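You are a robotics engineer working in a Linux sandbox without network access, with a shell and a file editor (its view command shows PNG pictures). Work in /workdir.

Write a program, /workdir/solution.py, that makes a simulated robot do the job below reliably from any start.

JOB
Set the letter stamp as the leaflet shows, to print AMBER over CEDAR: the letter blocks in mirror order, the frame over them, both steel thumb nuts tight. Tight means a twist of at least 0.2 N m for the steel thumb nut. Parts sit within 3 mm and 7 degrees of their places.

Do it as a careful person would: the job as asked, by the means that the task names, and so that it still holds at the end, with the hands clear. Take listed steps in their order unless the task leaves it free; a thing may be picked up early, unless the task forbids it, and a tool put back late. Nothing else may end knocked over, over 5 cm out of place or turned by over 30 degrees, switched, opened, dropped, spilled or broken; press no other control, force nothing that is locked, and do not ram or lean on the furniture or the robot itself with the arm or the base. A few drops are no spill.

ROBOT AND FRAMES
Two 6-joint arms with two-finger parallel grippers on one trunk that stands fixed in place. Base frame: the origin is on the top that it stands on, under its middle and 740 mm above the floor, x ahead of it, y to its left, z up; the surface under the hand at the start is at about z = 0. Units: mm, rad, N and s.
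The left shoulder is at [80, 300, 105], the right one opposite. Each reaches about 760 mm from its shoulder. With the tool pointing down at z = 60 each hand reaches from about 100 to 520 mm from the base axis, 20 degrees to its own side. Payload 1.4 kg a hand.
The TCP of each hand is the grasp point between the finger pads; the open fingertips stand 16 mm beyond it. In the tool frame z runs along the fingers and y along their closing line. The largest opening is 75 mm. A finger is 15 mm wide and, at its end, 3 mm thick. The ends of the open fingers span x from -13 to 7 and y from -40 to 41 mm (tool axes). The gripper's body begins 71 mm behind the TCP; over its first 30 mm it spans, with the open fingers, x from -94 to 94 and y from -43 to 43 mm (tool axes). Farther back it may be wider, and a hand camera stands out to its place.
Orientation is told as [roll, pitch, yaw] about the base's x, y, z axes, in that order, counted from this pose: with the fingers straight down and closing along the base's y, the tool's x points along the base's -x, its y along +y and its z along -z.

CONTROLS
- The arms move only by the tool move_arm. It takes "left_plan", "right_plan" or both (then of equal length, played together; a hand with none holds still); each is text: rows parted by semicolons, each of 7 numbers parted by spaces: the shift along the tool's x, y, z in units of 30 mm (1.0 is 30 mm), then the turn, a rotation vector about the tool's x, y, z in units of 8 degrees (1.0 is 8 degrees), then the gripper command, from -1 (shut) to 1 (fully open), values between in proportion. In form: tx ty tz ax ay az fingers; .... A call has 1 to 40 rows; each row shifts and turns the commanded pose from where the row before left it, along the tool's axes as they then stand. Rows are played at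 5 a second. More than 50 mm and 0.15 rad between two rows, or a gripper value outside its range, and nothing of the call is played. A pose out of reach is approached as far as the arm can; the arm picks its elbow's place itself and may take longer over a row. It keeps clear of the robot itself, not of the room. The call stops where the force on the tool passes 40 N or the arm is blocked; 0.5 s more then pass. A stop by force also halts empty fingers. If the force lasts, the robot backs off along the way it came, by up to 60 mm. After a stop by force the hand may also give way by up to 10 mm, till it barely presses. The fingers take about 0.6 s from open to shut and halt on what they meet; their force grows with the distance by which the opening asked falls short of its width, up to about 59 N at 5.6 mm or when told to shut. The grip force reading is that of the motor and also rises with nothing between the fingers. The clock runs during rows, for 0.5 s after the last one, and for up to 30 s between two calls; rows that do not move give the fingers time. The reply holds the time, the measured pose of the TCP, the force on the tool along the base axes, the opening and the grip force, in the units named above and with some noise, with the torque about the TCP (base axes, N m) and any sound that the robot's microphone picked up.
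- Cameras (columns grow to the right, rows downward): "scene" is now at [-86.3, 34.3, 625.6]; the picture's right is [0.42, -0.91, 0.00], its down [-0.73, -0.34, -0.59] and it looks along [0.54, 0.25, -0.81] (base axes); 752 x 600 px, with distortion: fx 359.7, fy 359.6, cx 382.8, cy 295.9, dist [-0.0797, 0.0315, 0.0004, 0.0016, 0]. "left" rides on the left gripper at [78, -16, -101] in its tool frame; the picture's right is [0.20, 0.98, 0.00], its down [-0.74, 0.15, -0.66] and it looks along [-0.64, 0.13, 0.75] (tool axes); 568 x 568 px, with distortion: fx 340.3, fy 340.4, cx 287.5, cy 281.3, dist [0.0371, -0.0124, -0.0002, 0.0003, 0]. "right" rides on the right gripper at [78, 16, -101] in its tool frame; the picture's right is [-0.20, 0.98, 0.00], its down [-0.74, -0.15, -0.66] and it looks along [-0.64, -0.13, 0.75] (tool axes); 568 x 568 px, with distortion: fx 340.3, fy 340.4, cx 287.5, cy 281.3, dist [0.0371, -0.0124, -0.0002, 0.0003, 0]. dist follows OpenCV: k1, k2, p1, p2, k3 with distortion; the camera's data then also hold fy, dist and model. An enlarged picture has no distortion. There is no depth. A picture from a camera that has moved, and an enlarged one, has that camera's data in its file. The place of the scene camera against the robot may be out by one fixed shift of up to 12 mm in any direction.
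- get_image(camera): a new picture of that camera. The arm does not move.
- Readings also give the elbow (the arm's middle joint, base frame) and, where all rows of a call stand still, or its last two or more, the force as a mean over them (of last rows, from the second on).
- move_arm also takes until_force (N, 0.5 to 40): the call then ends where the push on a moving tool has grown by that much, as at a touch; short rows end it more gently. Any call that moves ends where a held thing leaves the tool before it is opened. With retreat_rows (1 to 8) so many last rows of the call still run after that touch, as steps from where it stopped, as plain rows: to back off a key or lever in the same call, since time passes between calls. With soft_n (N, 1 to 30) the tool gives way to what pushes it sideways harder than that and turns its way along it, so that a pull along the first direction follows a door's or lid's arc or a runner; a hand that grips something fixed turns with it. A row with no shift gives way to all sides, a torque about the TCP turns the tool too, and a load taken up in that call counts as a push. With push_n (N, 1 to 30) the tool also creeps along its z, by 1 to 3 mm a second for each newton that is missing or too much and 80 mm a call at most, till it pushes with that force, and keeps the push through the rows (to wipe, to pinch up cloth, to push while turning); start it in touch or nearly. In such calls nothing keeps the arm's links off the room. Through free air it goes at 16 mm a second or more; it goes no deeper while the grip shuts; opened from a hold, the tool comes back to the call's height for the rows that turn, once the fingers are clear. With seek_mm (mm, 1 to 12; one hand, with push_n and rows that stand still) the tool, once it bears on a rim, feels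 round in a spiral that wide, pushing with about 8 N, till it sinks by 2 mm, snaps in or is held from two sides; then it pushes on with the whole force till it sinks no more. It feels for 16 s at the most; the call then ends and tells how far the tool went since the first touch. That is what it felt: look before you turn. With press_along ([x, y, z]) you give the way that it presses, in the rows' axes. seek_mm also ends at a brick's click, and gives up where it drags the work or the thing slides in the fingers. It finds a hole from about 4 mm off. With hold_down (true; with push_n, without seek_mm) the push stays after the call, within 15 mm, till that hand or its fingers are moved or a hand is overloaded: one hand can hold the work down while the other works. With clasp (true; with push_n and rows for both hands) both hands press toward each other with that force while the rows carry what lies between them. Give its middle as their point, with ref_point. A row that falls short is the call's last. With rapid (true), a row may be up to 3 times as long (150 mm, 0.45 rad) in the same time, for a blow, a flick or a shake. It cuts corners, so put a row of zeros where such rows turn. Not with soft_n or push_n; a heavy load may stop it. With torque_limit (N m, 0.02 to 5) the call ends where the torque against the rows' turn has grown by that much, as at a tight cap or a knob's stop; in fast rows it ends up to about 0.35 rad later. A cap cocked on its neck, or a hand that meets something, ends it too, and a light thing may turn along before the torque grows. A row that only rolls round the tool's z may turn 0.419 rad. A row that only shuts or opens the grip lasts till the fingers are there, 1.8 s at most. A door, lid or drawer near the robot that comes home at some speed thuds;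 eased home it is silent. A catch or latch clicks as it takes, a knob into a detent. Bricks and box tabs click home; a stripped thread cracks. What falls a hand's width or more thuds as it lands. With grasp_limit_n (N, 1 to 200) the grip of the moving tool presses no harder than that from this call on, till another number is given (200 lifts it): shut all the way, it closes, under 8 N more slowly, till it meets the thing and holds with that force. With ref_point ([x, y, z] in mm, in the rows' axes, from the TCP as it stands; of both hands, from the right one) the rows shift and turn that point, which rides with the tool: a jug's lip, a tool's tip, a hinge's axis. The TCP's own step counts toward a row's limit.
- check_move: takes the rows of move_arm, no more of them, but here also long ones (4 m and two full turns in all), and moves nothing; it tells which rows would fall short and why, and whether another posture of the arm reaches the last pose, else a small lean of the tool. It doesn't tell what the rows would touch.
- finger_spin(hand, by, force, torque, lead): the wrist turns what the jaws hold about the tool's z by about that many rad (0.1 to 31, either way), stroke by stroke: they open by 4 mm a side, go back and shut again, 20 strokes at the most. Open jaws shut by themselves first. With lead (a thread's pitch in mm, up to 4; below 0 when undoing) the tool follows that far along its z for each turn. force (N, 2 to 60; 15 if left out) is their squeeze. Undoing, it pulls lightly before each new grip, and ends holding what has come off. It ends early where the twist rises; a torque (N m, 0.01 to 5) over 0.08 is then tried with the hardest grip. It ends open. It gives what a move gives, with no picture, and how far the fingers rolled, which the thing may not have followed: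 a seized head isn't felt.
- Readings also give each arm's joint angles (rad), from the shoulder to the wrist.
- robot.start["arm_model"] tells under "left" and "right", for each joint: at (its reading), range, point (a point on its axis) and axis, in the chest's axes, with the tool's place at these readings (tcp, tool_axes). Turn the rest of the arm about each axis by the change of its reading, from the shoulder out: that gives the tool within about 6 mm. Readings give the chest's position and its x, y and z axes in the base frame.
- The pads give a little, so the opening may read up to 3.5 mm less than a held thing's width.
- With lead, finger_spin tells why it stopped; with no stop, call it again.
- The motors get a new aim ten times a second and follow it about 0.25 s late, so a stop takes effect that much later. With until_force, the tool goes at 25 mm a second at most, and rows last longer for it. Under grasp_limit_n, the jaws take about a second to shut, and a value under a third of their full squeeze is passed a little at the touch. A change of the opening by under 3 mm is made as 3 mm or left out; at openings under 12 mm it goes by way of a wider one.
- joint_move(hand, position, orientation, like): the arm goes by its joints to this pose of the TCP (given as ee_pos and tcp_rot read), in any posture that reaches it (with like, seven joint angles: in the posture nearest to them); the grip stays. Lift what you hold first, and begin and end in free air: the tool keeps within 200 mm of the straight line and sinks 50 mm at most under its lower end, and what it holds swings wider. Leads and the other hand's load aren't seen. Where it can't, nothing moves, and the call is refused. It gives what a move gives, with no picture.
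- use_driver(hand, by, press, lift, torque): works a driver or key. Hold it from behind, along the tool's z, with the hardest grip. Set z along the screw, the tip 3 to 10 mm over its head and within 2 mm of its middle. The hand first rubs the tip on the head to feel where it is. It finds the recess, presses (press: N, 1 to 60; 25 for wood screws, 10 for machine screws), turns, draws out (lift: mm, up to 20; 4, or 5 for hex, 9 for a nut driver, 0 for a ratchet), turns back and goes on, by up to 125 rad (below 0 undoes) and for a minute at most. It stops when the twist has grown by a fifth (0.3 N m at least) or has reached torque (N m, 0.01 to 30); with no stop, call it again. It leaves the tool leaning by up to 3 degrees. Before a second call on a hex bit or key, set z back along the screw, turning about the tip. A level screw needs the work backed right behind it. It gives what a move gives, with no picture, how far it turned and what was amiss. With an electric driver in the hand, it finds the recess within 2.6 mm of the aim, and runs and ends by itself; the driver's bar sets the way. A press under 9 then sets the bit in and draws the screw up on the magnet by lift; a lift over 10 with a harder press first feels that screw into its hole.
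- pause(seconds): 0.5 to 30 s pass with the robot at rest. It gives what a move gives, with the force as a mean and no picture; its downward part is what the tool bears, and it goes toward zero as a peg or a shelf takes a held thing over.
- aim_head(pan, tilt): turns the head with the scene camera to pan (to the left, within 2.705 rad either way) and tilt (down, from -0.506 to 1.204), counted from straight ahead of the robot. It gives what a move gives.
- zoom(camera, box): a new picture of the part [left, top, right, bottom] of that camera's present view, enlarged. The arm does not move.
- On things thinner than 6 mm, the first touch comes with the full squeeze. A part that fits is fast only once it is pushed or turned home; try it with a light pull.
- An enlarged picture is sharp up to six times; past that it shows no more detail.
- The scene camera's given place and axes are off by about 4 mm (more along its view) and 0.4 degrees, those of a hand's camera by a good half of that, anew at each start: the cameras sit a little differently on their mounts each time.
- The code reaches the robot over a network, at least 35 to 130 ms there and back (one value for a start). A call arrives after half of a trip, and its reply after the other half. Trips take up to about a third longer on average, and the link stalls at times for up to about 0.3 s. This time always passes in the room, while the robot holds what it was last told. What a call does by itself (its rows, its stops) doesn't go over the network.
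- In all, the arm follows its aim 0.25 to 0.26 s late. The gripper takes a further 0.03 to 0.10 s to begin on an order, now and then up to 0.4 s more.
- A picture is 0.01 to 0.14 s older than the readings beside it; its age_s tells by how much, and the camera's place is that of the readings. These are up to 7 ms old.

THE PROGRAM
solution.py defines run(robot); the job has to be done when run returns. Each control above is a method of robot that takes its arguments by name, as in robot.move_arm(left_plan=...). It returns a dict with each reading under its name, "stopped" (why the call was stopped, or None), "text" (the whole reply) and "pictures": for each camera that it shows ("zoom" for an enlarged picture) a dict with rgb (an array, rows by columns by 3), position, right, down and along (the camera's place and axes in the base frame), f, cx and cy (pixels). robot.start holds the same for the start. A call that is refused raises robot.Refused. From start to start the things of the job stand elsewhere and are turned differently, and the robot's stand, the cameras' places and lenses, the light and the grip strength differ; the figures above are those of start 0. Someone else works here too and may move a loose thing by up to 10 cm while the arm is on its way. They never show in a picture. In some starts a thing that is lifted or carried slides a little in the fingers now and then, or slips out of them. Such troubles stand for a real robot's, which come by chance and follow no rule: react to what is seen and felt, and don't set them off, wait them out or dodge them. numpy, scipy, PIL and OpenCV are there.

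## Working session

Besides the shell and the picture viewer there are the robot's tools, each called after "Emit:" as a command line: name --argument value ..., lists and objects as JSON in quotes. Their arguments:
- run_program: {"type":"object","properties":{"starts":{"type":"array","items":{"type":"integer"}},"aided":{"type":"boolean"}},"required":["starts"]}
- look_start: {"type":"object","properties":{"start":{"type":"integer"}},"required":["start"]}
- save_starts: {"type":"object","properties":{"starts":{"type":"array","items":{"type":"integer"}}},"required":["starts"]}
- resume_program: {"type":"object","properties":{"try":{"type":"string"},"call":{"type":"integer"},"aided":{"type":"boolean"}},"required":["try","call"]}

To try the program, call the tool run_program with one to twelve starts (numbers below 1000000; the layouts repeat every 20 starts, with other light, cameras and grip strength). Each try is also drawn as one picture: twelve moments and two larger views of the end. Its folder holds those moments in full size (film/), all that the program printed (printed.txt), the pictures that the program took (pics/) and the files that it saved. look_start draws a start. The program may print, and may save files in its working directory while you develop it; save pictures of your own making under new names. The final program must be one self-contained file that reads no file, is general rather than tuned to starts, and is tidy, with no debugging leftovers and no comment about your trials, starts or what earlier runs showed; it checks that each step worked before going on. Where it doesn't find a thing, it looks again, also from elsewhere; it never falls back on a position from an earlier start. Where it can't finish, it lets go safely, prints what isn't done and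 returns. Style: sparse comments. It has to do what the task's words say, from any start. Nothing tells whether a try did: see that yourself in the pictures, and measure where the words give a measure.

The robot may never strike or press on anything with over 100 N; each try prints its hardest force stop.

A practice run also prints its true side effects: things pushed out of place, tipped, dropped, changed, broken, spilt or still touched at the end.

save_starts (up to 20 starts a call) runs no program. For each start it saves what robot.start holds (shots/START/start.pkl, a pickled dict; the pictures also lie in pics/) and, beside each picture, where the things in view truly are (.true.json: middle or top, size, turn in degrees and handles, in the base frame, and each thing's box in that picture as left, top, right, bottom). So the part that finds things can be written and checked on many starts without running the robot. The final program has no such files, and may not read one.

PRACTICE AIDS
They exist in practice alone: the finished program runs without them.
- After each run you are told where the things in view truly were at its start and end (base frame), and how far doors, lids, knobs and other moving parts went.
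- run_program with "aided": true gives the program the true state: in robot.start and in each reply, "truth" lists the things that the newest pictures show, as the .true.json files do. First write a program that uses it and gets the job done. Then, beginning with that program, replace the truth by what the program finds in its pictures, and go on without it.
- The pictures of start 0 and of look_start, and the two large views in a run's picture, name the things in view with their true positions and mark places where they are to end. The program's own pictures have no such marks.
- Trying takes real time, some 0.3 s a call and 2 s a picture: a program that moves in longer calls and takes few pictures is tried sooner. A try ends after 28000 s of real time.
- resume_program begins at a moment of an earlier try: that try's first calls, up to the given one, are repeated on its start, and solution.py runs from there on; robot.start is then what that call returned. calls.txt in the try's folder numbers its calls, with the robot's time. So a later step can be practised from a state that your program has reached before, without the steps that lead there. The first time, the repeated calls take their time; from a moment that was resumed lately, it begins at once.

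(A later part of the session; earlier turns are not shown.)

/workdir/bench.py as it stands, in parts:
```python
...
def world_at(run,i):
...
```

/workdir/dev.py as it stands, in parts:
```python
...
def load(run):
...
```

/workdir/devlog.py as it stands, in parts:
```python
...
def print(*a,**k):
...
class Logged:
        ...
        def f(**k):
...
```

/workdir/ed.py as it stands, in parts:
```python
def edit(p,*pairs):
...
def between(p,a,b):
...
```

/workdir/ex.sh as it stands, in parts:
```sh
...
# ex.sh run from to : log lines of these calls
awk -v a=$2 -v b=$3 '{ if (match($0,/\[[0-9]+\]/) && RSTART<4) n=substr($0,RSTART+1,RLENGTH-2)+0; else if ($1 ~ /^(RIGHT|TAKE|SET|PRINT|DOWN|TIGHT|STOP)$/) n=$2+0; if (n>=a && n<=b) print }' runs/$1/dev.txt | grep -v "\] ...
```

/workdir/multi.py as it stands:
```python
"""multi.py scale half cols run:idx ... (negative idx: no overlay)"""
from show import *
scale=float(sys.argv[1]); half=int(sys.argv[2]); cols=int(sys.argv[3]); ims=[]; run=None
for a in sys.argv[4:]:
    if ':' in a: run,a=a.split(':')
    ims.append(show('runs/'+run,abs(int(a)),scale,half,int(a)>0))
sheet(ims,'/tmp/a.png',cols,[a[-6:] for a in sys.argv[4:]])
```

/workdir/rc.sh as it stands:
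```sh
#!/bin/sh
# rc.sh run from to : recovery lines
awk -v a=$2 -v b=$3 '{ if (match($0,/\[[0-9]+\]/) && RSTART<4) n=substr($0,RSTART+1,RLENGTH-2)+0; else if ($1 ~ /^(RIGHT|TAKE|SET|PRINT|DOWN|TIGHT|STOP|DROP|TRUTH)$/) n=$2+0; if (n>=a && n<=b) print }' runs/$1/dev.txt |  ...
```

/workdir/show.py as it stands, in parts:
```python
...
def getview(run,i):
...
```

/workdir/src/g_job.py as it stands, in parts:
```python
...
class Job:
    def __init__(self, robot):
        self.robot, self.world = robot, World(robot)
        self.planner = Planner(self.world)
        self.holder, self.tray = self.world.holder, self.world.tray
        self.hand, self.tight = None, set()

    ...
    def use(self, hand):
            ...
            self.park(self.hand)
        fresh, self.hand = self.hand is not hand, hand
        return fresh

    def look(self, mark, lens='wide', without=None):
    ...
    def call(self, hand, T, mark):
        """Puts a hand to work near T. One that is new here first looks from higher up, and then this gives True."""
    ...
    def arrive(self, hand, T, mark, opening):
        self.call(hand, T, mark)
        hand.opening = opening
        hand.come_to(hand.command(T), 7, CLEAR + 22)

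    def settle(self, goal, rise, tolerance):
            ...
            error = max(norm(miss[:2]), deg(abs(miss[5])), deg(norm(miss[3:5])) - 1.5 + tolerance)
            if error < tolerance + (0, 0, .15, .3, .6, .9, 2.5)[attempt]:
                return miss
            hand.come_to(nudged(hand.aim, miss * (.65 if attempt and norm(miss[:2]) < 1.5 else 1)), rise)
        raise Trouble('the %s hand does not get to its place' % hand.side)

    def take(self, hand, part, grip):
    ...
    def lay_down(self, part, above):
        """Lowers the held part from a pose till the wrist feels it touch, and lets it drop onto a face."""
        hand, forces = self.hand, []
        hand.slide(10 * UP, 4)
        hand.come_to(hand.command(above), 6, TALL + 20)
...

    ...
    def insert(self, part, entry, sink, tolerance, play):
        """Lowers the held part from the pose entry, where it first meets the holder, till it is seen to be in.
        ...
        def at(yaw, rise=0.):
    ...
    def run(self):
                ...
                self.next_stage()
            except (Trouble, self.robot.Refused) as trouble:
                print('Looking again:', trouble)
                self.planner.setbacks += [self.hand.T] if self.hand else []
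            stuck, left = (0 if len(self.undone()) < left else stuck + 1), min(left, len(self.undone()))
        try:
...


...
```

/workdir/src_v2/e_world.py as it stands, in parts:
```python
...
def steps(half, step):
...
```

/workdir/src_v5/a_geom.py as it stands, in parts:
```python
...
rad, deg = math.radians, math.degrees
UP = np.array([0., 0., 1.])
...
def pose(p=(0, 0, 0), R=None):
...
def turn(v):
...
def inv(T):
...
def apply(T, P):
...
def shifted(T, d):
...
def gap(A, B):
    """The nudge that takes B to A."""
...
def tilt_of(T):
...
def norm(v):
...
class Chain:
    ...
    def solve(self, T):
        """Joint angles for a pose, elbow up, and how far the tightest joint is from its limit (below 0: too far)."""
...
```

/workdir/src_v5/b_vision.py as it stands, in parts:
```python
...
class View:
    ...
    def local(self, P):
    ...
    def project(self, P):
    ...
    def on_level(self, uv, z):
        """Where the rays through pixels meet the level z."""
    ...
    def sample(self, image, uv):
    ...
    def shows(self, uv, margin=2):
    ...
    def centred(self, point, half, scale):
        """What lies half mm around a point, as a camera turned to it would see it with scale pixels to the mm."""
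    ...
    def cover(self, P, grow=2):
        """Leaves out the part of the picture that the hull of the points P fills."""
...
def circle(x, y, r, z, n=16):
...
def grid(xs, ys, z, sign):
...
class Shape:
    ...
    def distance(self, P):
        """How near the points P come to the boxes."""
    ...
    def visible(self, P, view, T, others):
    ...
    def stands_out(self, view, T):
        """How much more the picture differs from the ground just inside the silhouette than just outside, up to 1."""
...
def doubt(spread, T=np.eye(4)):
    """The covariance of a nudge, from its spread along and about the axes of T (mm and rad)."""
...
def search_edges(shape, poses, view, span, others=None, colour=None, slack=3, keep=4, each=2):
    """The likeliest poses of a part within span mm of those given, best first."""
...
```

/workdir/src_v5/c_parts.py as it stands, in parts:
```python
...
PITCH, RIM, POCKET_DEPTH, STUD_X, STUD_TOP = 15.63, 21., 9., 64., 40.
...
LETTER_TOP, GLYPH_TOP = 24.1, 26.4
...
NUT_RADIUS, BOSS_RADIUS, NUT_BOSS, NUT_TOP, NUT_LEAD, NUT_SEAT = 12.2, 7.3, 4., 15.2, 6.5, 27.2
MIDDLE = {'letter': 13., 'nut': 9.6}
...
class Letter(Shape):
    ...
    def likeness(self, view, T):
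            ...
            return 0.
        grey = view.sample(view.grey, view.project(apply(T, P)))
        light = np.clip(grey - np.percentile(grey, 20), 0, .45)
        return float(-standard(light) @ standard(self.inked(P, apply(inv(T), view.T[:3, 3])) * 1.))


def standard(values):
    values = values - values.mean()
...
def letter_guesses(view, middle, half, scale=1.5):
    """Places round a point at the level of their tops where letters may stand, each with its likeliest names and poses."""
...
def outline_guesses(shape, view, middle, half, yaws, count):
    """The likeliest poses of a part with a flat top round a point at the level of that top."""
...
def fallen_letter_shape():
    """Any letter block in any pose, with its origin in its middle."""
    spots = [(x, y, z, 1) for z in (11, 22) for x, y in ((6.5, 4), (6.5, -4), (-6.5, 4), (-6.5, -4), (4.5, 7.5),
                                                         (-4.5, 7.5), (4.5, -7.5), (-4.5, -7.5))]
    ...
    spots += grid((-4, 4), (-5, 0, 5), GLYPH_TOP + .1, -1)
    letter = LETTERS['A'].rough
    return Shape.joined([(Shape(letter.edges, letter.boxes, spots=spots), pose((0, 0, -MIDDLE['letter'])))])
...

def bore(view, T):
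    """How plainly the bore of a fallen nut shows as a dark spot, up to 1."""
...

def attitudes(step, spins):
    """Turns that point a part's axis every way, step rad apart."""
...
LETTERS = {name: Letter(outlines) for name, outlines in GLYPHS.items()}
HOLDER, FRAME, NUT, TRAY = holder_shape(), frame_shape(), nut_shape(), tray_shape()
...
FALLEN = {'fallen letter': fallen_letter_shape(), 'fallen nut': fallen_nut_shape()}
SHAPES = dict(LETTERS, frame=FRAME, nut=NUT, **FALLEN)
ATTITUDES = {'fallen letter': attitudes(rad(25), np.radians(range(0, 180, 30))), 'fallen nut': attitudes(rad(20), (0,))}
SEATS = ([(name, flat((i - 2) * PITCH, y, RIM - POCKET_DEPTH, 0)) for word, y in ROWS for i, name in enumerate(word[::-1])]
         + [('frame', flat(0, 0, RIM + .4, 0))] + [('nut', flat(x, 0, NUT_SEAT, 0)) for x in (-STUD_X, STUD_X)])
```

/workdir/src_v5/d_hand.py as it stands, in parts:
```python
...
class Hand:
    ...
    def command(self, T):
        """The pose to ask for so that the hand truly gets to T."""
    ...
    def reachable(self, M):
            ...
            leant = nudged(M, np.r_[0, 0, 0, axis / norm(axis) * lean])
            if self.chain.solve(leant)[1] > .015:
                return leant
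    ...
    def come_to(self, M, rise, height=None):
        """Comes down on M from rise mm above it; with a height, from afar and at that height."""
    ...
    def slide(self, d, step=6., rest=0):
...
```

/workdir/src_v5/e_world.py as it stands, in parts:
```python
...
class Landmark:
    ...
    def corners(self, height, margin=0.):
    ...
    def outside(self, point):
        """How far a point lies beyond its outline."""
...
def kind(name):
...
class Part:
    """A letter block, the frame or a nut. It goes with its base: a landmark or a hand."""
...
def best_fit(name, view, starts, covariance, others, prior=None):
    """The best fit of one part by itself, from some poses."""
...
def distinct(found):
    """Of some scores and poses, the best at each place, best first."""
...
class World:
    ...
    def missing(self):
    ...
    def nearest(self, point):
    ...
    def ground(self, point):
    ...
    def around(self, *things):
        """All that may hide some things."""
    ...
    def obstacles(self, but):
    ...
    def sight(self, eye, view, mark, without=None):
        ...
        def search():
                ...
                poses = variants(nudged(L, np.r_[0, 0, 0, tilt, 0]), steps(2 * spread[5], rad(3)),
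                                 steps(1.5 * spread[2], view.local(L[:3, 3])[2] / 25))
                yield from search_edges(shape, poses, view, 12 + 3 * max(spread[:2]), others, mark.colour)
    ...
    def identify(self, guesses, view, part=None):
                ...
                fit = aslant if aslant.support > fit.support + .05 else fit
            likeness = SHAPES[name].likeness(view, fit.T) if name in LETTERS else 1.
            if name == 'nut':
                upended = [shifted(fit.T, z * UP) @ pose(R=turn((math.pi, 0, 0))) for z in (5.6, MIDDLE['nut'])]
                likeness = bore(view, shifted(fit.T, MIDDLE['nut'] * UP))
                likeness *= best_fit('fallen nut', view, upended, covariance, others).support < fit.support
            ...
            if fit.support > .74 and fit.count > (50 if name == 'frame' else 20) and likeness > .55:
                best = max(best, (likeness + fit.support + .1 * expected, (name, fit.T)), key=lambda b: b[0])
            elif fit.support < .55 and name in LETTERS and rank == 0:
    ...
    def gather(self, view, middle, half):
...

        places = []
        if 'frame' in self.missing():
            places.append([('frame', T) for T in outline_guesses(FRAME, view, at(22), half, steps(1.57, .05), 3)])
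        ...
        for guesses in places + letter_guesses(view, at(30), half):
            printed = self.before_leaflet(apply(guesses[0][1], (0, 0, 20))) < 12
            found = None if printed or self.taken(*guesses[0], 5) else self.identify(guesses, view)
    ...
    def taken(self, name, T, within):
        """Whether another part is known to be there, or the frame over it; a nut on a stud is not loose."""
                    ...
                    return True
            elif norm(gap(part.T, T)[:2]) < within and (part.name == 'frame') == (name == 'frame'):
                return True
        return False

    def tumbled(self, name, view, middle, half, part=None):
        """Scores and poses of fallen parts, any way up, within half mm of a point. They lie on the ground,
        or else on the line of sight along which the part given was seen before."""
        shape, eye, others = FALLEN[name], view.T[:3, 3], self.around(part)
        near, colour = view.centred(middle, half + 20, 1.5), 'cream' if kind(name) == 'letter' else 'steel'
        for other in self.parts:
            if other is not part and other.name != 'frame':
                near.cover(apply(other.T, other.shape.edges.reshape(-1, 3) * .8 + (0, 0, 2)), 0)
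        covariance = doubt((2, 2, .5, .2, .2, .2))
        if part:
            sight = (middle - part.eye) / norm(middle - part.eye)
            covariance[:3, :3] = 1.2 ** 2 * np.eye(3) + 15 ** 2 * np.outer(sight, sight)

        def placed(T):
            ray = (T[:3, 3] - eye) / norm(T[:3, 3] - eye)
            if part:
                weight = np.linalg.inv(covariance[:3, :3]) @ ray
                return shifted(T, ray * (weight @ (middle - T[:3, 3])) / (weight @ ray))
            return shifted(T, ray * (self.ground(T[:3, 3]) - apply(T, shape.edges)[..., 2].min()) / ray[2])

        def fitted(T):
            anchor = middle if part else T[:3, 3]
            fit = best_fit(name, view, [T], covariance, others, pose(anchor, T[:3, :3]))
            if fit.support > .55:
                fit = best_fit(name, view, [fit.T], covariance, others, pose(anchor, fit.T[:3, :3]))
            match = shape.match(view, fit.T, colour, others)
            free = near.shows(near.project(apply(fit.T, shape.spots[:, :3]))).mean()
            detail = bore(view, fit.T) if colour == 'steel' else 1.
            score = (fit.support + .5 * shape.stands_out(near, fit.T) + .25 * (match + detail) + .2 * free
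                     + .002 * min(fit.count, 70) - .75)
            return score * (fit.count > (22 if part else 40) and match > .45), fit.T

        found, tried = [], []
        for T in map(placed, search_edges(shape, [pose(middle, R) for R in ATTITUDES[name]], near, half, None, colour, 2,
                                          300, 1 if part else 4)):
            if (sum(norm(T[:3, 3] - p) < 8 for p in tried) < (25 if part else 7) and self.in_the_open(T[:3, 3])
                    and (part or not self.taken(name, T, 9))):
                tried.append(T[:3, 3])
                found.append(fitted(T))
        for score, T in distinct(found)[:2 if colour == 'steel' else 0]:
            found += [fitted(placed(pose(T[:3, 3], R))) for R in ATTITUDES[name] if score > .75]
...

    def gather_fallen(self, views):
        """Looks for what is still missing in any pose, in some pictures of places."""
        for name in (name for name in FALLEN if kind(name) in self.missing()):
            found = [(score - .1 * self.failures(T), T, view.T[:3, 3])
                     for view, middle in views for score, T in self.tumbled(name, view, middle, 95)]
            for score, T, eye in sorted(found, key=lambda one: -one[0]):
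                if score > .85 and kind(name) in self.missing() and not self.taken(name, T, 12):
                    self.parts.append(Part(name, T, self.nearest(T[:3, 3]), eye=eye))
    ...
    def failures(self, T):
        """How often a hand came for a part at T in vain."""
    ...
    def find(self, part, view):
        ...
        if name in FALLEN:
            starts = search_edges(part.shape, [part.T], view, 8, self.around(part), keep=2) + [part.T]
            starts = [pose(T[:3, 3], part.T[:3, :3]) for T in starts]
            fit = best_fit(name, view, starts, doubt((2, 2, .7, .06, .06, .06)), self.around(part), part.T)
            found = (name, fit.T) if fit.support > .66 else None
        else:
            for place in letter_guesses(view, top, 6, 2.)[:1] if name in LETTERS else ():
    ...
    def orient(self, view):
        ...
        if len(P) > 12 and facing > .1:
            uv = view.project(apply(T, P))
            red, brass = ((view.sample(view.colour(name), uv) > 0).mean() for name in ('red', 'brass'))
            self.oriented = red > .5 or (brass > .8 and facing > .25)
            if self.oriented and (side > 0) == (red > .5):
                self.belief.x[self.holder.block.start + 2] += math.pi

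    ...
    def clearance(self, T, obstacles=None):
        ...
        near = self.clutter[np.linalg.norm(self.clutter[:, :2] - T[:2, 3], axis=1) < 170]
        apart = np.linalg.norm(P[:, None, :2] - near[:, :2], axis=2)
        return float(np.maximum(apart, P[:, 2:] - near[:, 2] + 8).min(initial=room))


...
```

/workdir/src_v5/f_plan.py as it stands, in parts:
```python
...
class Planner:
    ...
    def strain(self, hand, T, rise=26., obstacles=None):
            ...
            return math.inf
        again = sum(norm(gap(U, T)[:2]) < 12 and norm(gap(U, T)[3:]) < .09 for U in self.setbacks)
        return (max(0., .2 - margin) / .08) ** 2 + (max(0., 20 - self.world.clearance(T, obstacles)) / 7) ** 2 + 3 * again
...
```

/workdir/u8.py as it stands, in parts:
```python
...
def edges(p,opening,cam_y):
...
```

View /tmp/a.png

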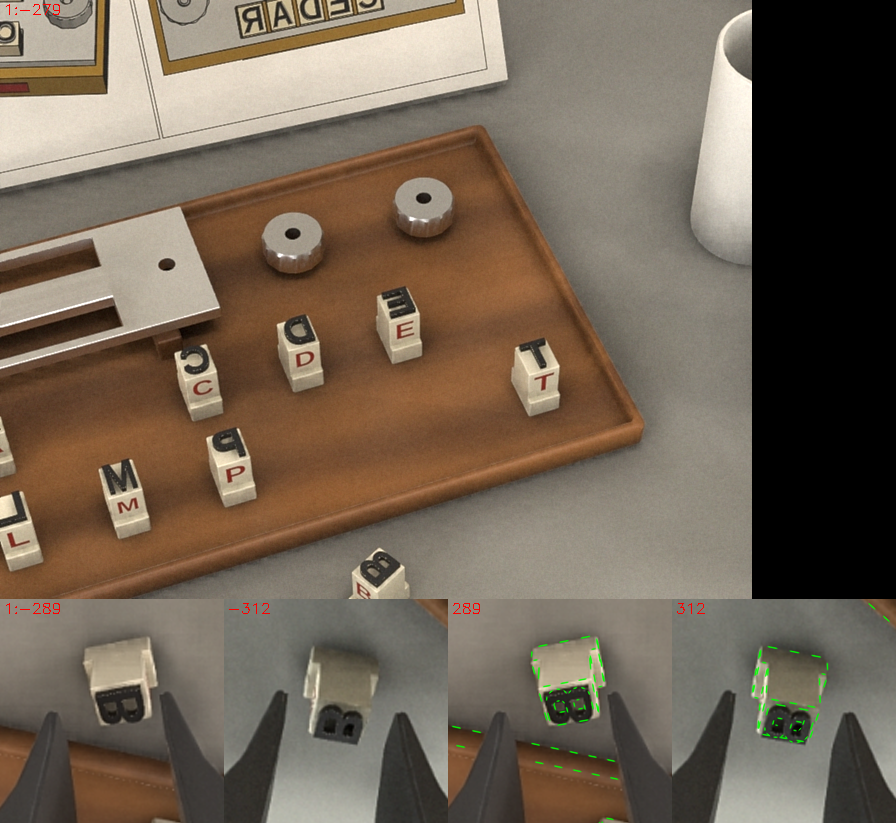

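```bash
cd /workdir && ./rc.sh 037_start21 609 860 "grip" | grep -v "touch" | cut -c1-112 | head -60; ./rc.sh 037_start33 1091 1400 | grep "PRINT\|TRUTH\|TAKE" | cut -c1-80 | head -12
```

```text
TRUTH 609 []
RIGHT 609 FL
 [613] tumbled FL 0 None
PRINT 613 the FL is not where it was
TRUTH 630 []
 [638] grip 14.1 True
SET 651 M
 [658] grip 14.1 True
DROP 664 A [238.17 22.64 50]
PRINT 664 the right hand stopped: forced drop
 [676] tumbled FL 1.22 (([247, 57, 10]), 95)
TRUTH 677 [('ter a', [260, 57, 7], -51, 90)]
RIGHT 677 FL right cost 33.7 w 20 phi -95 pick [-0. -0.04 -1 ] put [ 0. 0. -1] at [ 190. -150. 7] tilt 95
 [682] tumbled FL 1.39 (([248.9 , 57, 9]), 83)
RIGHT 682 FL left cost 60.3 w 20 phi 80 pick [-0.03 -0.5 -0] put [ 0. 0. -1] at [ 190. -120. 8] tilt 80
TAKE 682 FL left lean 80
PRINT 692 the FL is not where it was
 [704] tumbled FL 1.22 (([248, 56, 11]), 93)
TRUTH 705 [('ter a', [260, 57, 7], -51, 90)]
RIGHT 705 FL right cost 33.5 w 20 phi -95 pick [-0.03 -0.04 -1 ] put [ 0. 0. -1] at [ 190. -150. 7] tilt 95
 [710] tumbled FL 1.37 (([249, 57, 9]), 83)
RIGHT 710 FL left cost 60.0 w 20 phi 80 pick [-0.03 -0.5 -0] put [ 0. 0. -1] at [ 190. -120. 8] tilt 80
TAKE 710 FL left lean 80
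PRINT 712 the FL is not where it was
 [724] tumbled FL 1.22 (([246, 56, 11]), 93)
TRUTH 725 [('ter a', [260, 57, 7], -51, 90)]
RIGHT 725 FL right cost 33.6 w 20 phi -95 pick [-0.03 -0.04 -1 ] put [ 0. 0. -1] at [ 190. -150. 7] tilt 95
 [730] tumbled FL 1.37 (([248, 56.9 , 9]), 83)
RIGHT 730 FL left cost 57.9 w 20 phi 80 pick [-0.03 -0.49 -0] put [-0.47 0. -0] at [ 160. -120. 9] tilt 108
TAKE 730 FL left lean 80
PRINT 732 the FL is not where it was
 [744] tumbled FL 1.23 (([250, 56, 10]), 93)
TRUTH 745 [('ter a', [260, 57, 7], -51, 90)]
RIGHT 745 FL right cost 35.8 w 20 phi -95 pick [-0.03 -0.04 -1 ] put [ 0. 0. -1] at [ 190. -120. 7] tilt 95
 [750] tumbled FL 1.38 (([250, 56.8 , 9]), 83)
RIGHT 750 FL left cost 63.6 w 20 phi 80 pick [-0.03 -0.51 -0] put [ 0. 0. -1] at [ 190. -120. 8] tilt 80
TAKE 750 FL left lean 80
 [758] grip 0.0 False
PRINT 758 the FL was not gripped
 STOP 760 None clock: 1970.9 | left_ee_pos: [251, 53, 29] | left_tcp_rot: [-0, -0, -0] | left_wrist_force: [2, -
 [770] tumbled FL 1.2 (([228, 45, 11 ]), 92)
TRUTH 771 [('ter a', [241, 45, 7], -61, 90)]
RIGHT 771 FL right cost 35.1 w 20 phi -100 pick [-0.15 -0.03 -0] put [-0. 0. -1] at [280. 0. 8] tilt 100
 [776] tumbled FL 1.37 (([230, 45, 9]), 86)
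RIGHT 776 FL left cost 53.6 w 20 phi 85 pick [ 0. -0.54 -0] put [ 0. 0. -1] at [280. 0. 7] tilt 85
TAKE 776 FL left lean 85
PRINT 780 the FL is not where it was
 [792] tumbled FL 1.22 (([228, 44, 10]), 95)
TRUTH 793 [('ter a', [241, 45, 7], -61, 90)]
RIGHT 793 FL right cost 33.7 w 20 phi -105 pick [-0.18 -0.03 -0] put [-0. 0. -1] at [ 190. -120. 9] tilt 105
 [798] tumbled FL 1.34 (([230, 45, 9]), 86)
RIGHT 798 FL left cost 57.7 w 20 phi 80 pick [-0.07 -0.54 -0] put [ 0. 0. -1] at [ 190. -120. 8] tilt 80
TAKE 798 FL left lean 80
PRINT 804 the FL is not where it was
 [816] tumbled FL 1.22 (([231, 44, 11]), 92)
TRUTH 817 [('ter a', [241, 45, 7], -61, 90)]
RIGHT 817 FL right cost 37.4 w 20 phi -95 pick [-0.05 -0.03 -1 ] put [ 0. 0. -1] at [ 190. -120. 7] tilt 95
 [822] tumbled FL 1.35 (([231, 45, 9]), 86)
RIGHT 822 FL left cost 63.7 w 20 phi 75 pick [-0.14 -0.54 -0] put [ 0. 0. -1] at [ 190. -120. 9] tilt 75
TAKE 822 FL left lean 75
TRUTH 1102 [('ter a', [188, 85, 7], 154, 90)]
PRINT 1128 no letter A can be brought to the holder
TRUTH 1153 [('ter a', [188, 85, 7], 154, 90)]
PRINT 1157 the FL is not where it was
TRUTH 1194 [('ter a', [188, 85, 7], 154, 90)]
PRINT 1221 no letter A can be brought to the holder
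TRUTH 1257 [('ter a', [188, 85, 7], 154, 90)]
PRINT 1261 the FL is not where it was
TRUTH 1298 [('ter a', [188, 85, 7], 154, 90)]
PRINT 1324 no letter A can be brought to the holder
TRUTH 1361 [('ter a', [188, 85, 7], 154, 90)]
PRINT 1389 no letter A can be brought to the holder
```

```bash
cd /workdir && cat > /tmp/e3.py <<'EOF'
from ed import *
p='src/e_world.py'
edit(p,
(between(p,"    def tumbled(self, name","    def gather_fallen"),'''    def tumbled(self, name, view, middle, half, part=None):
        """Scores and poses of fallen parts, any way up, within half mm of a point. They lie on the ground,
        or else on the line of sight along which the part given was seen before."""
        shape, eye, others = FALLEN[name], view.T[:3, 3], self.around(part)
        colour = 'cream' if kind(name) == 'letter' else 'steel'
        near, beside = (view.centred(middle, half + 20, 1.5) for _ in range(2))
        for other in self.parts:
            if other is not part and other.name != 'frame':
                near.cover(apply(other.T, other.shape.edges.reshape(-1, 3) * .8 + (0, 0, 2)), 0)
        beside.free &= near.free
        beside.cover(self.holder.corners(RIM), 0)
        leaning, level = doubt((2, 2, .5, .2, .2, .2)), doubt((2, 2, 1, .01, .01, .2))
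        if part:
            sight = (middle - part.eye) / norm(middle - part.eye)
            leaning[:3, :3] = 1.2 ** 2 * np.eye(3) + 15 ** 2 * np.outer(sight, sight)

        def placed(T, grounded):
            ray = (T[:3, 3] - eye) / norm(T[:3, 3] - eye)
            if grounded:
                return shifted(T, ray * (self.ground(T[:3, 3]) - apply(T, shape.edges)[..., 2].min()) / ray[2])
            weight = np.linalg.solve(leaning[:3, :3], ray)
            return shifted(T, ray * (weight @ (middle - T[:3, 3])) / (weight @ ray))

        def fitted(T, covariance):
            anchor = middle if part and covariance is leaning else T[:3, 3]
            fit = best_fit(name, view, [T], covariance, others, pose(anchor, T[:3, :3]))
            if fit.support > .55:
                fit = best_fit(name, view, [fit.T], covariance, others, pose(anchor, fit.T[:3, :3]))
            match = shape.match(view, fit.T, colour, others)
            free = near.shows(near.project(apply(fit.T, shape.spots[:, :3]))).mean()
            contrast = max(shape.stands_out(near, fit.T), shape.stands_out(beside, fit.T))
            score = (fit.support + .5 * contrast + .25 * (match + dark_end(name, view, fit.T)) + .2 * free
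                     + .002 * min(fit.count, 70) + .12 * (covariance is level) - .75)
            return score * (fit.count > (22 if part else 35) and match > .45), fit.T

        found, tried, poses = [], [], [pose(middle, R) for R in ATTITUDES[name]]
        for picture in (near, beside)[:2 if beside.free.mean() < near.free.mean() - .03 else 1]:
            for T in search_edges(shape, poses, picture, half, None, colour, 2, 250, 1 if part else 4):
                T = placed(T, not part)
                if (sum(norm(T[:3, 3] - p) < 8 for p in tried) < (25 if part else 7) and self.in_the_open(T[:3, 3])
                        and (part or not self.taken(name, T, 9))):
                    tried.append(T[:3, 3])
                    found.append(fitted(T, leaning))
        for score, T in distinct(found)[:3]:
            if score > .75:
                found += [fitted(placed(pose(T[:3, 3], R), True), level) for R in RESTING[name]]
                found += [fitted(placed(pose(T[:3, 3], R), not part), leaning) for R in ATTITUDES[name] if colour == 'steel']
        return [(score, T) for score, T in distinct(found) if score > (.92 if part else 1.)]

'''),
("""            found = [(score - .1 * self.failures(T), T, view.T[:3, 3])
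""","""            found = [(score - .05 * self.failures(T) - max(0., self.nearest(T[:3, 3]).outside(T[:3, 3]) - 80) / 800,
                      T, view.T[:3, 3])
"""),
("if score > .85 and kind(name) in self.missing()","if score > .95 and kind(name) in self.missing()"),
("likeness = bore(view, shifted(fit.T, MIDDLE['nut'] * UP))","likeness = dark_end('fallen nut', view, shifted(fit.T, MIDDLE['nut'] * UP))"),
("steps(1.5 * spread[2], view.local(L[:3, 3])[2] / 25))","steps(1.5 * spread[2], norm(view.local(L[:3, 3])) / 25))"),
)
p='src/c_parts.py'
edit(p,
(between(p,"def bore(view, T):","def attitudes("),'''def dark_end(name, view, T):
    """How well the dark in a picture agrees with the bore of a fallen nut or the top of a fallen letter, up to 1."""
    eye = apply(inv(T), view.T[:3, 3])
    if name == 'fallen nut':
        z = (NUT_TOP if eye[2] > 0 else 0) - MIDDLE['nut']
        rings = np.array([circle(0, 0, r, z, 8) for r in (1.2, 5)])[:, :, 0]
        inner, outer = np.median(view.sample(view.grey, view.project(apply(T, rings))), axis=1)
        return float(np.clip((outer - inner) / .35, 0, 1)) if abs(eye[2]) > .3 * norm(eye) else .8
    P = FALLEN[name].spots[FALLEN[name].visible(FALLEN[name].spots[:, :3], view, T, None)]
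    uv = view.project(apply(T, P[:, :3]))
    red = view.sample(view.tone[..., 0], uv)
    dark = red < red.max(initial=0) - .85
    top = dark[P[:, 3] < 0]
    return max(0., 1 - 5 * dark[P[:, 3] > 0].sum() / (len(P) + 1)) * (min(1., 4 * top.mean()) if len(top) > 9 else 1.)


'''),
(between(p,"    spots = [(x, y, z, 1) for z in (11, 22)","    letter = LETTERS['A'].rough"),
'''    spots = [(x, y, z, 1) for z in (11, 16, 21) for x, y in itertools.product((-6.5, 6.5), (-5, 0, 5))]
    spots += [(x, y, z, 1) for z in (10, 22) for x, y in itertools.product((-4.5, 0, 4.5), (-7.5, 7.5))]
    spots += grid((-6.5, 6.5), (-7, 0, 7), 4, 1) + grid((-4, 0, 4), (-10, 10), 4, 1) + grid((-4, 0, 4), (-7, -2, 2, 7), .3, 1)
    spots += grid((-4, -1.5, 1.5, 4), (-5, 0, 5), GLYPH_TOP + .1, -1)
'''),
("SEATS = (","""RESTING = {name: [turn(rad(yaw) * UP) @ turn(np.radians(tip)) for tip, span in ways for yaw in range(0, span, 30)]
           for name, ways in (('fallen letter', (((0, 0, 0), 180), ((180, 0, 0), 180), ((0, 90, 0), 360), ((99, 0, 0), 360))),
                              ('fallen nut', (((0, 0, 0), 1), ((180, 0, 0), 1), ((0, 90, 0), 360))))}
SEATS = ("""))
EOF
./py /tmp/e3.py && cat > /tmp/z22.py <<'EOF'
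exec(open('bench.py').read())
L,N='fallen letter','fallen nut'
jobs=[('037_start21',676,682,L,'x'),('037_start21',770,776,L,'x'),('037_start21',451,457,L,'x'),('037_start33',900,905,L,'x'),('037_start33',932,938,L,'x'),('037_start33',358,364,L,35),('037_start33',525,531,L,78),('037_start33',756,761,L,43),('037_start21',41,47,L,58),('036_start20',12,17,L,25),('037_start20',94,100,L,95),('037_start20',161,167,L,100),('037_start33',863,868,L,90),('037_start33',562,568,L,90),('037_start33',143,149,L,100),('036_start20',43,60,L,'~25'),('035_start37',12,16,N,180),('035_start37',50,54,N,180),('035_start37',87,92,N,90)]
for run,e,i,name,true in jobs[int(sys.argv[1])::2]:
    w,_=world_at(run,i); hv=getview('runs/'+run,e)[0]; view,parts,_=getview('runs/'+run,i)
    c=view.on_level((view.w/2,view.h*.4),15)[0]
    Ts=[T for n,T in pickle.load(open('runs/%s/fits.pkl'%run,'rb'))[[k for k,f in enumerate(pickle.load(open('runs/%s/fits.pkl'%run,'rb'))) if f[0]==i][0]][4] if n==name]
    U=[T for n,T in parts if n==name]; T=min(Ts,key=lambda T:norm(T[:3,3]-c)) if len(Ts)==1 else next(a for a,b in zip(Ts,U) if not np.allclose(a,b))
    part=Part(name,T,w.tray,eye=hv.T[:3,3]); w.parts.append(part); t=time.time()
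    r=w.tumbled(name,view,T[:3,3],18,part)
    print(run[-2:],i,true,[(round(s,2),U[:3,3].round().tolist(),U[2,:3].round(2).tolist(),round(deg(tilt_of(U)))) for s,U in r[:1]],round(time.time()-t),flush=True)
EOF
(./py /tmp/z22.py 0 & ./py /tmp/z22.py 1; wait) 2>&1 | sed 's/np.float64//g' | sort
```

```text
20 100 95 [((1.27), [245.0, 123.0, 31.0], [0.12, 0.99, -0.12], 97)] 5
20 167 100 [((1.49), [137.0, 150.0, 9.0], [0.0, 0.99, -0.16], 99)] 5
20 17 25 [((1.04), [331.0, 33.0, 22.0], [0.04, 0.38, 0.92], 23)] 8
20 60 ~25 [((1.34), [331.0, 133.0, 19.0], [-0.0, 0.0, 1.0], 0)] 6
21 457 x [((1.44), [280.0, 1.0, 9.0], [0.86, -0.5, -0.07], 94)] 4
21 47 58 [((1.3), [193.0, -43.0, 28.0], [-0.89, 0.0, 0.45], 63)] 7
21 682 x [((1.39), [250.0, 57.0, 7.0], [-1.0, 0.0, -0.0], 90)] 4
21 776 x [((1.38), [230.0, 46.0, 10.0], [-0.84, 0.54, 0.08], 86)] 5
33 149 100 [((1.53), [342.0, 87.0, 16.0], [0.0, 0.99, -0.16], 99)] 8
33 364 35 [((1.17), [310.0, 20.0, 21.0], [-0.6, -0.16, 0.79], 38)] 7
33 531 78 [((1.42), [281.0, 54.0, 29.0], [-0.93, -0.28, 0.24], 76)] 6
33 568 90 [((1.2), [193.0, 92.0, 6.0], [-1.0, 0.0, 0.0], 90)] 5
33 761 43 [((1.06), [310.0, -7.0, 20.0], [0.14, 0.79, 0.59], 54)] 8
33 868 90 [((1.5), [273.0, -16.0, 28.0], [-1.0, -0.0, -0.0], 90)] 5
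33 905 x [((1.4), [192.0, 86.0, 7.0], [-1.0, 0.0, -0.0], 90)] 4
33 938 x [((1.25), [192.0, 87.0, 7.0], [-0.99, 0.03, 0.13], 82)] 5
37 16 180 [((1.38), [400.0, -218.0, 12.0], [0.0, 0.0, -1.0], 180)] 20
37 54 180 [((1.39), [399.0, -214.0, 12.0], [-0.0, -0.0, -1.0], 180)] 13
37 92 90 [((1.12), [153.0, -30.0, 13.0], [-1.0, 0.0, 0.01], 89)] 8
```

```bash
cd /workdir && ./py multi.py 2.2 60 4 037_start21:-457 457 -776 776
```

```text
(no output)
```

View /tmp/a.png

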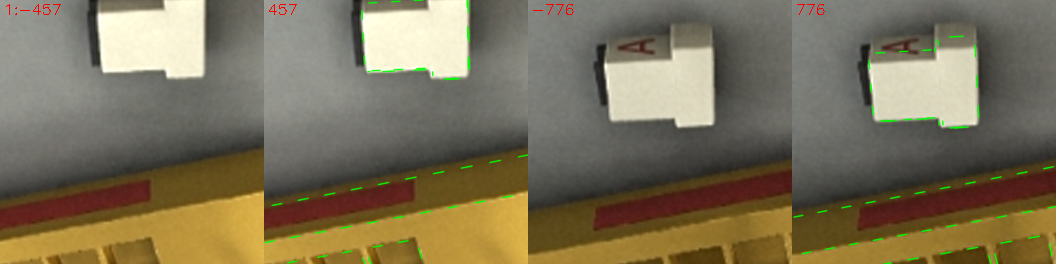

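```bash
cd /workdir && cat > /tmp/e4.py <<'EOF'
from ed import *
p='src/e_world.py'
edit(p,
("""        shape, eye, others = FALLEN[name], view.T[:3, 3], self.around(part)
        colour =""","""        shape, eye, others, props = FALLEN[name], view.T[:3, 3], self.around(part), self.obstacles(part)
        colour ="""),
("""        def fitted(T, covariance):
""","""        def propped(T):
            P = apply(T, np.r_[shape.spots[:, :3], shape.edges[:, 0]])
            return self.holder.outside(T[:3, 3]) < 0 or props.distance(P[P[:, 2] > self.ground(T[:3, 3]) + 4.5]) < 4

        def fitted(T, covariance):
"""),
("""+ .002 * min(fit.count, 70) + .12 * (covariance is level) - .75)""",
 """+ .002 * min(fit.count, 70) + (.1 if covariance is level else 0 if propped(fit.T) else -.2) - .75)"""),
("            if score > .75:\n","            if score > .6:\n"),
# gather order and tests
(between(p,"        places = []\n        if 'frame' in self.missing():","            printed ="),
"""        places = letter_guesses(view, at(30), half)
        if 'frame' in self.missing():
            places.insert(0, [('frame', T) for T in outline_guesses(FRAME, view, at(22), half, steps(1.57, .05), 3)])
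        if 'nut' in self.missing():
            places += [[('nut', T)] for T in outline_guesses(NUT, view, at(20), half, (0,), 8)]
        for guesses in places:
"""),
("""            elif norm(gap(part.T, T)[:2]) < within and (part.name == 'frame') == (name == 'frame'):
                return True
""","""            elif norm(gap(part.T, T)[:2]) < within + 7 * ('nut' in (name, part.name)) and (name != 'frame' or part.name == name):
                return True
"""),
("""            likeness = SHAPES[name].likeness(view, fit.T) if name in LETTERS else 1.
""","""            likeness, front = 1., 0.
            if name in LETTERS:
                likeness, front = SHAPES[name].likeness(view, fit.T), SHAPES[name].front(view, fit.T, others)
"""),
("(likeness + fit.support + .1 * expected, (name, fit.T))","(likeness + fit.support + .1 * expected + .15 * front, (name, fit.T))"),
("""            starts = search_edges(part.shape, [part.T], view, 8, self.around(part), keep=2) + [part.T]
            starts = [pose(T[:3, 3], part.T[:3, :3]) for T in starts]
            fit = best_fit(name, view, starts, doubt((2, 2, .7, .06, .06, .06)), self.around(part), part.T)
            found = (name, fit.T) if fit.support > .66 else None
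""","""            starts = search_edges(part.shape, [part.T], view, 8, self.around(part), keep=2) + [part.T]
            starts = [pose(T[:3, 3], part.T[:3, :3]) for T in starts]
            fit = best_fit(name, view, starts, doubt((2, 2, .5, .005, .005, .03)), self.around(part), part.T)
            found = (name, fit.T if fit.support > .6 else part.T) if fit.support > .4 else None
"""),
("""        apart = np.linalg.norm(P[:, None, :2] - near[:, :2], axis=2)
        return float(np.maximum(apart, P[:, 2:] - near[:, 2] + 8).min(initial=room))
""","""        apart = np.maximum(np.linalg.norm(P[:, None, :2] - near[:, :2], axis=2), P[:, 2:] - near[:, 2] + 8).min(initial=99)
        return min(room, apart if obstacles is None else 4 * apart - 40)
"""),
)
p='src/c_parts.py'
edit(p,
("""        grey = view.sample(view.grey, view.project(apply(T, P)))
        light""","""        uv = view.project(apply(T, P))
        if (view.sample(view.colour('brass'), uv) > 0).mean() > .5:
            return 0.
        grey = view.sample(view.grey, uv)
        light"""),
("""def standard(values):""",'''    def front(self, view, T, others):
        """From -1 to 1: how plainly the red name of the letter shows on its back or, as it should, on its front."""
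        P = np.array([(x, y, z) for x in np.linspace(-4, 4, 9) for y in (-7.5, 7.5) for z in np.linspace(12, 21, 7)])
        P = P[self.rough.visible(P, view, T, others)]
        red = view.sample(view.colour('red'), view.project(apply(T, P))) > 0
        return float(np.clip(-np.sign(P[red, 1]).sum() / 6, -1, 1))


def standard(values):'''),
("""1.))


    def front""","""1.))

    def front"""))
edit('src/d_hand.py',("if self.chain.solve(leant)[1] > .015:","if self.chain.solve(leant)[1] > .04:"))
edit('src/g_job.py',
("""            if error < tolerance + (0, 0, .15, .3, .6, .9, 2.5)[attempt]:
                return miss
""","""            if error < tolerance + (0, 0, .15, .3, .6, .9, 2.5)[attempt]:
                return miss
            if norm(miss[3:]) > .6:
                break
"""),
("""        self.call(hand, T, mark)
        hand.opening = opening
""","""        self.goal = T
        self.call(hand, T, mark)
        hand.opening = opening
"""),
("self.hand, self.tight = None, set()","self.hand, self.goal, self.tight = None, None, set()"),
("""            except (Trouble, self.robot.Refused) as trouble:
                print('Looking again:', trouble)
                self.planner.setbacks += [self.hand.T] if self.hand else []
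""","""            except self.troubles as trouble:
                print('Looking again:', trouble)
                self.planner.setbacks += [self.goal] if self.hand and self.goal is not None else []
"""),
("""        except (Trouble, self.robot.Refused) as trouble:
            print('While""","""        except self.troubles as trouble:
            print('While"""),
("""        self.planner = Planner(self.world)
""","""        self.planner = Planner(self.world)
        self.troubles = (Trouble, robot.Refused, ArithmeticError, LookupError, ValueError, cv2.error)
"""),
("""        hand = self.hand
        hand.slide(10 * UP, 4)
        hand.come_to(hand.command(T @ inv(part.local)), 6,""","""        hand, self.goal = self.hand, T @ inv(part.local)
        hand.slide(10 * UP, 4)
        hand.come_to(hand.command(self.goal), 6,"""),
("""        hand, forces = self.hand, []
""","""        hand, forces, self.goal = self.hand, [], above
"""))
edit('src/f_plan.py',
("again = sum(norm(gap(U, T)[:2]) < 12 and norm(gap(U, T)[3:]) < .09 for U in self.setbacks)",
 "again = sum(math.exp(-norm(gap(U, T) / (25, 25, 99, .2, .2, .2)) ** 2) for U in self.setbacks)"))
EOF
./py /tmp/e4.py && (./py /tmp/z22.py 0 & ./py /tmp/z22.py 1; wait) 2>&1 | sed 's/np.float64//g' | sort
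```

```text
20 100 95 [((1.27), [245.0, 123.0, 31.0], [0.12, 0.99, -0.12], 97)] 5
20 167 100 [((1.47), [137.0, 150.0, 9.0], [0.0, 0.99, -0.16], 99)] 5
20 17 25 [((1.04), [331.0, 33.0, 22.0], [0.04, 0.38, 0.92], 23)] 7
20 60 ~25 [((1.32), [331.0, 133.0, 19.0], [-0.0, 0.0, 1.0], 0)] 6
21 457 x [((1.24), [280.0, 1.0, 9.0], [0.86, -0.5, -0.07], 94)] 5
21 47 58 [((1.3), [193.0, -43.0, 28.0], [-0.89, 0.0, 0.45], 63)] 6
21 682 x [((1.37), [250.0, 57.0, 7.0], [-1.0, 0.0, -0.0], 90)] 4
21 776 x [((1.36), [231.0, 46.0, 7.0], [-1.0, 0.01, 0.0], 90)] 6
33 149 100 [((1.51), [342.0, 87.0, 16.0], [0.0, 0.99, -0.16], 99)] 8
33 364 35 [((1.17), [310.0, 20.0, 21.0], [-0.6, -0.16, 0.79], 38)] 7
33 531 78 [((1.42), [281.0, 54.0, 29.0], [-0.93, -0.28, 0.24], 76)] 7
33 568 90 [((1.18), [193.0, 92.0, 6.0], [-1.0, 0.0, 0.0], 90)] 5
33 761 43 [((1.06), [310.0, -7.0, 20.0], [0.14, 0.79, 0.59], 54)] 9
33 868 90 [((1.48), [273.0, -16.0, 28.0], [-1.0, -0.0, -0.0], 90)] 5
33 905 x [((1.38), [192.0, 86.0, 7.0], [-1.0, 0.0, -0.0], 90)] 5
33 938 x [((1.12), [194.0, 85.0, 7.0], [-1.0, -0.0, -0.0], 90)] 5
37 16 180 [((1.36), [400.0, -218.0, 12.0], [0.0, 0.0, -1.0], 180)] 13
37 54 180 [((1.37), [399.0, -214.0, 12.0], [-0.0, -0.0, -1.0], 180)] 12
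37 92 90 [((1.1), [153.0, -30.0, 13.0], [-1.0, 0.0, 0.01], 89)] 9
```

```bash
cd /workdir && sed -i 's/0 if propped(fit.T) else -.2)/0 if propped(fit.T) else -.3)/; s/            if score > .6:/            if score > .5:/' src/e_world.py && cat > /tmp/z23.py <<'EOF'
exec(open('bench.py').read())
L,N='fallen letter','fallen nut'
jobs=[('037_start36',77,(58,60,70,71,72,73,74,75,76),L),('037_start21',608,(601,602,603),L),('037_start33',358,(356,357,358),L),('037_start33',756,(754,756),L),('037_start20',209,(207,209),L),('035_start37',87,(85,86,87),N),('037_start33',37,(35,37),L)]
for run,e,tiles,name in jobs[int(sys.argv[1])::2]:
    w,_=world_at(run,e); w.parts=[p for p in w.parts if not(p.name=='nut' and 395<p.T[0,3]<402) and not(p.name=='L' and p.base is w.holder)]
    for i in tiles:
        v=getview('runs/'+run,i)[0]; middle=v.on_level((v.w/2,v.h/2),20)[0]; t=time.time()
        r=w.tumbled(name,v,middle,95)
        print(run[-2:],i,[(round(s,2),U[:3,3].round().tolist(),round(deg(tilt_of(U)))) for s,U in r[:3]],round(time.time()-t),flush=True)
EOF
(./py /tmp/z23.py 0 & ./py /tmp/z23.py 1; wait) 2>&1 | sed 's/np.float64//g' | sort; sed -i 's/^for run,e,i,name,true in jobs\[int(sys.argv\[1\])::2\]:/for run,e,i,name,true in eval("jobs["+sys.argv[1]+"]"):/' /tmp/z22.py; ./py /tmp/z22.py 2:3
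```

```text
20 207 [] 8
20 209 [((1.05), [146.0, 157.0, 9.0], 99)] 5
21 601 [] 7
21 602 [] 6
21 603 [] 7
33 35 [((1.6), [336.0, 86.0, 15.0], 99), ((1.4), [349.0, 118.0, 18.0], 77), ((1.21), [326.0, 85.0, 23.0], 43)] 9
33 356 [((1.07), [307.0, 16.0, 22.0], 66)] 10
33 357 [] 8
33 358 [] 6
33 37 [((1.56), [336.0, 86.0, 15.0], 99), ((1.38), [351.0, 118.0, 16.0], 82)] 5
33 754 [((1.21), [309.0, -7.0, 23.0], 38), ((1.04), [315.0, -7.0, 13.0], 0)] 12
33 756 [((1.2), [313.0, -7.0, 16.0], 37), ((1.04), [297.0, -5.0, 35.0], 148)] 7
36 58 [] 4
36 60 [((1.1), [293.0, 80.0, 34.0], 147)] 5
36 70 [] 5
36 71 [] 5
36 72 [] 6
36 73 [] 5
36 74 [] 5
36 75 [] 3
36 76 [] 2
37 85 [] 12
37 86 [] 10
37 87 [((1.11), [151.0, -28.0, 12.0], 90)] 15
21 457 x [(np.float64(1.18), [280.0, 2.0, 7.0], [-1.0, 0.0, 0.0], 90)] 3
```

```bash
cd /workdir && ls && wc -l src/*.py && cat build.sh && cat /tmp/z16.py
```

```text
base0.py
bench.py
build.sh
dev.py
dev.txt
devlog.py
dimfit.py
ed.py
ex.sh
exp_arm.py
lg.sh
mont.py
multi.py
pics
py
rc.sh
replay.py
runs
shots
show.py
sm.sh
solution.py
src
src_old
src_v2
src_v3
src_v4
src_v5
start0
summ.py
t1.py
t2.py
t3.py
t4.py
t5.py
t6.py
t7.py
t8.py
t9.py
u1.py
u10.py
u11.py
u12.py
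u13.py
u14.py
u15.py
u2.py
u3.py
u4.py
u5.py
u6.py
u7.py
u8.py
u9.py
v1.py
v2.py
v3.py
w1.py
w10.py
w11.py
w12.py
w13.py
w14.py
w15.py
w16.py
w17.py
w18.py
w19.py
w2.py
w3.py
w4.py
w5.py
w6.py
w7.py
w8.py
w9.py
x1.py
x2.py
x3.py
x4.py
x5.py
x6.py
x7.py
x_done.py
y1.py
y2.py
y3.py
   145 src/a_geom.py
   351 src/b_vision.py
   252 src/c_parts.py
   261 src/d_hand.py
   552 src/e_world.py
   169 src/f_plan.py
   448 src/g_job.py
  2178 total
#!/bin/sh
cd /workdir; cat src/*.py > solution.py
if [ "$1" != final ]; then cat devlog.py "$@" >> solution.py; fi
python -c "import ast;ast.parse(open('solution.py').read())"
import sys,glob,os,time
from replay import Fake
import dev
src=''.join(open(f).read() for f in sorted(glob.glob('src/*.py'))+['devlog.py'])
runs=[os.path.abspath('runs/'+r) for r in sys.argv[1:]]
os.makedirs('/tmp/rp',exist_ok=True); os.chdir('/tmp/rp'); exec(src)
for RUN in runs:
    f=Fake(RUN); r=_R[0]=Logged(f); job=Job(r); w=job.world; f.i=4; n0=len(open('dev.txt').read())
    try: w.survey(0,1)
    except SystemExit as e: pass
    K,T=(w.loose(k)[0].local[:2,3] for k in 'KT'); t=open('dev.txt').read()[n0:]
    _p(RUN[-11:],(K+T)/2+(0,55.2),round(norm(K-T)-252.6,1),[l.split('head ')[1].replace('array','').replace(' ','')[:62] for l in t.split('\n') if 'sight head' in l])
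```

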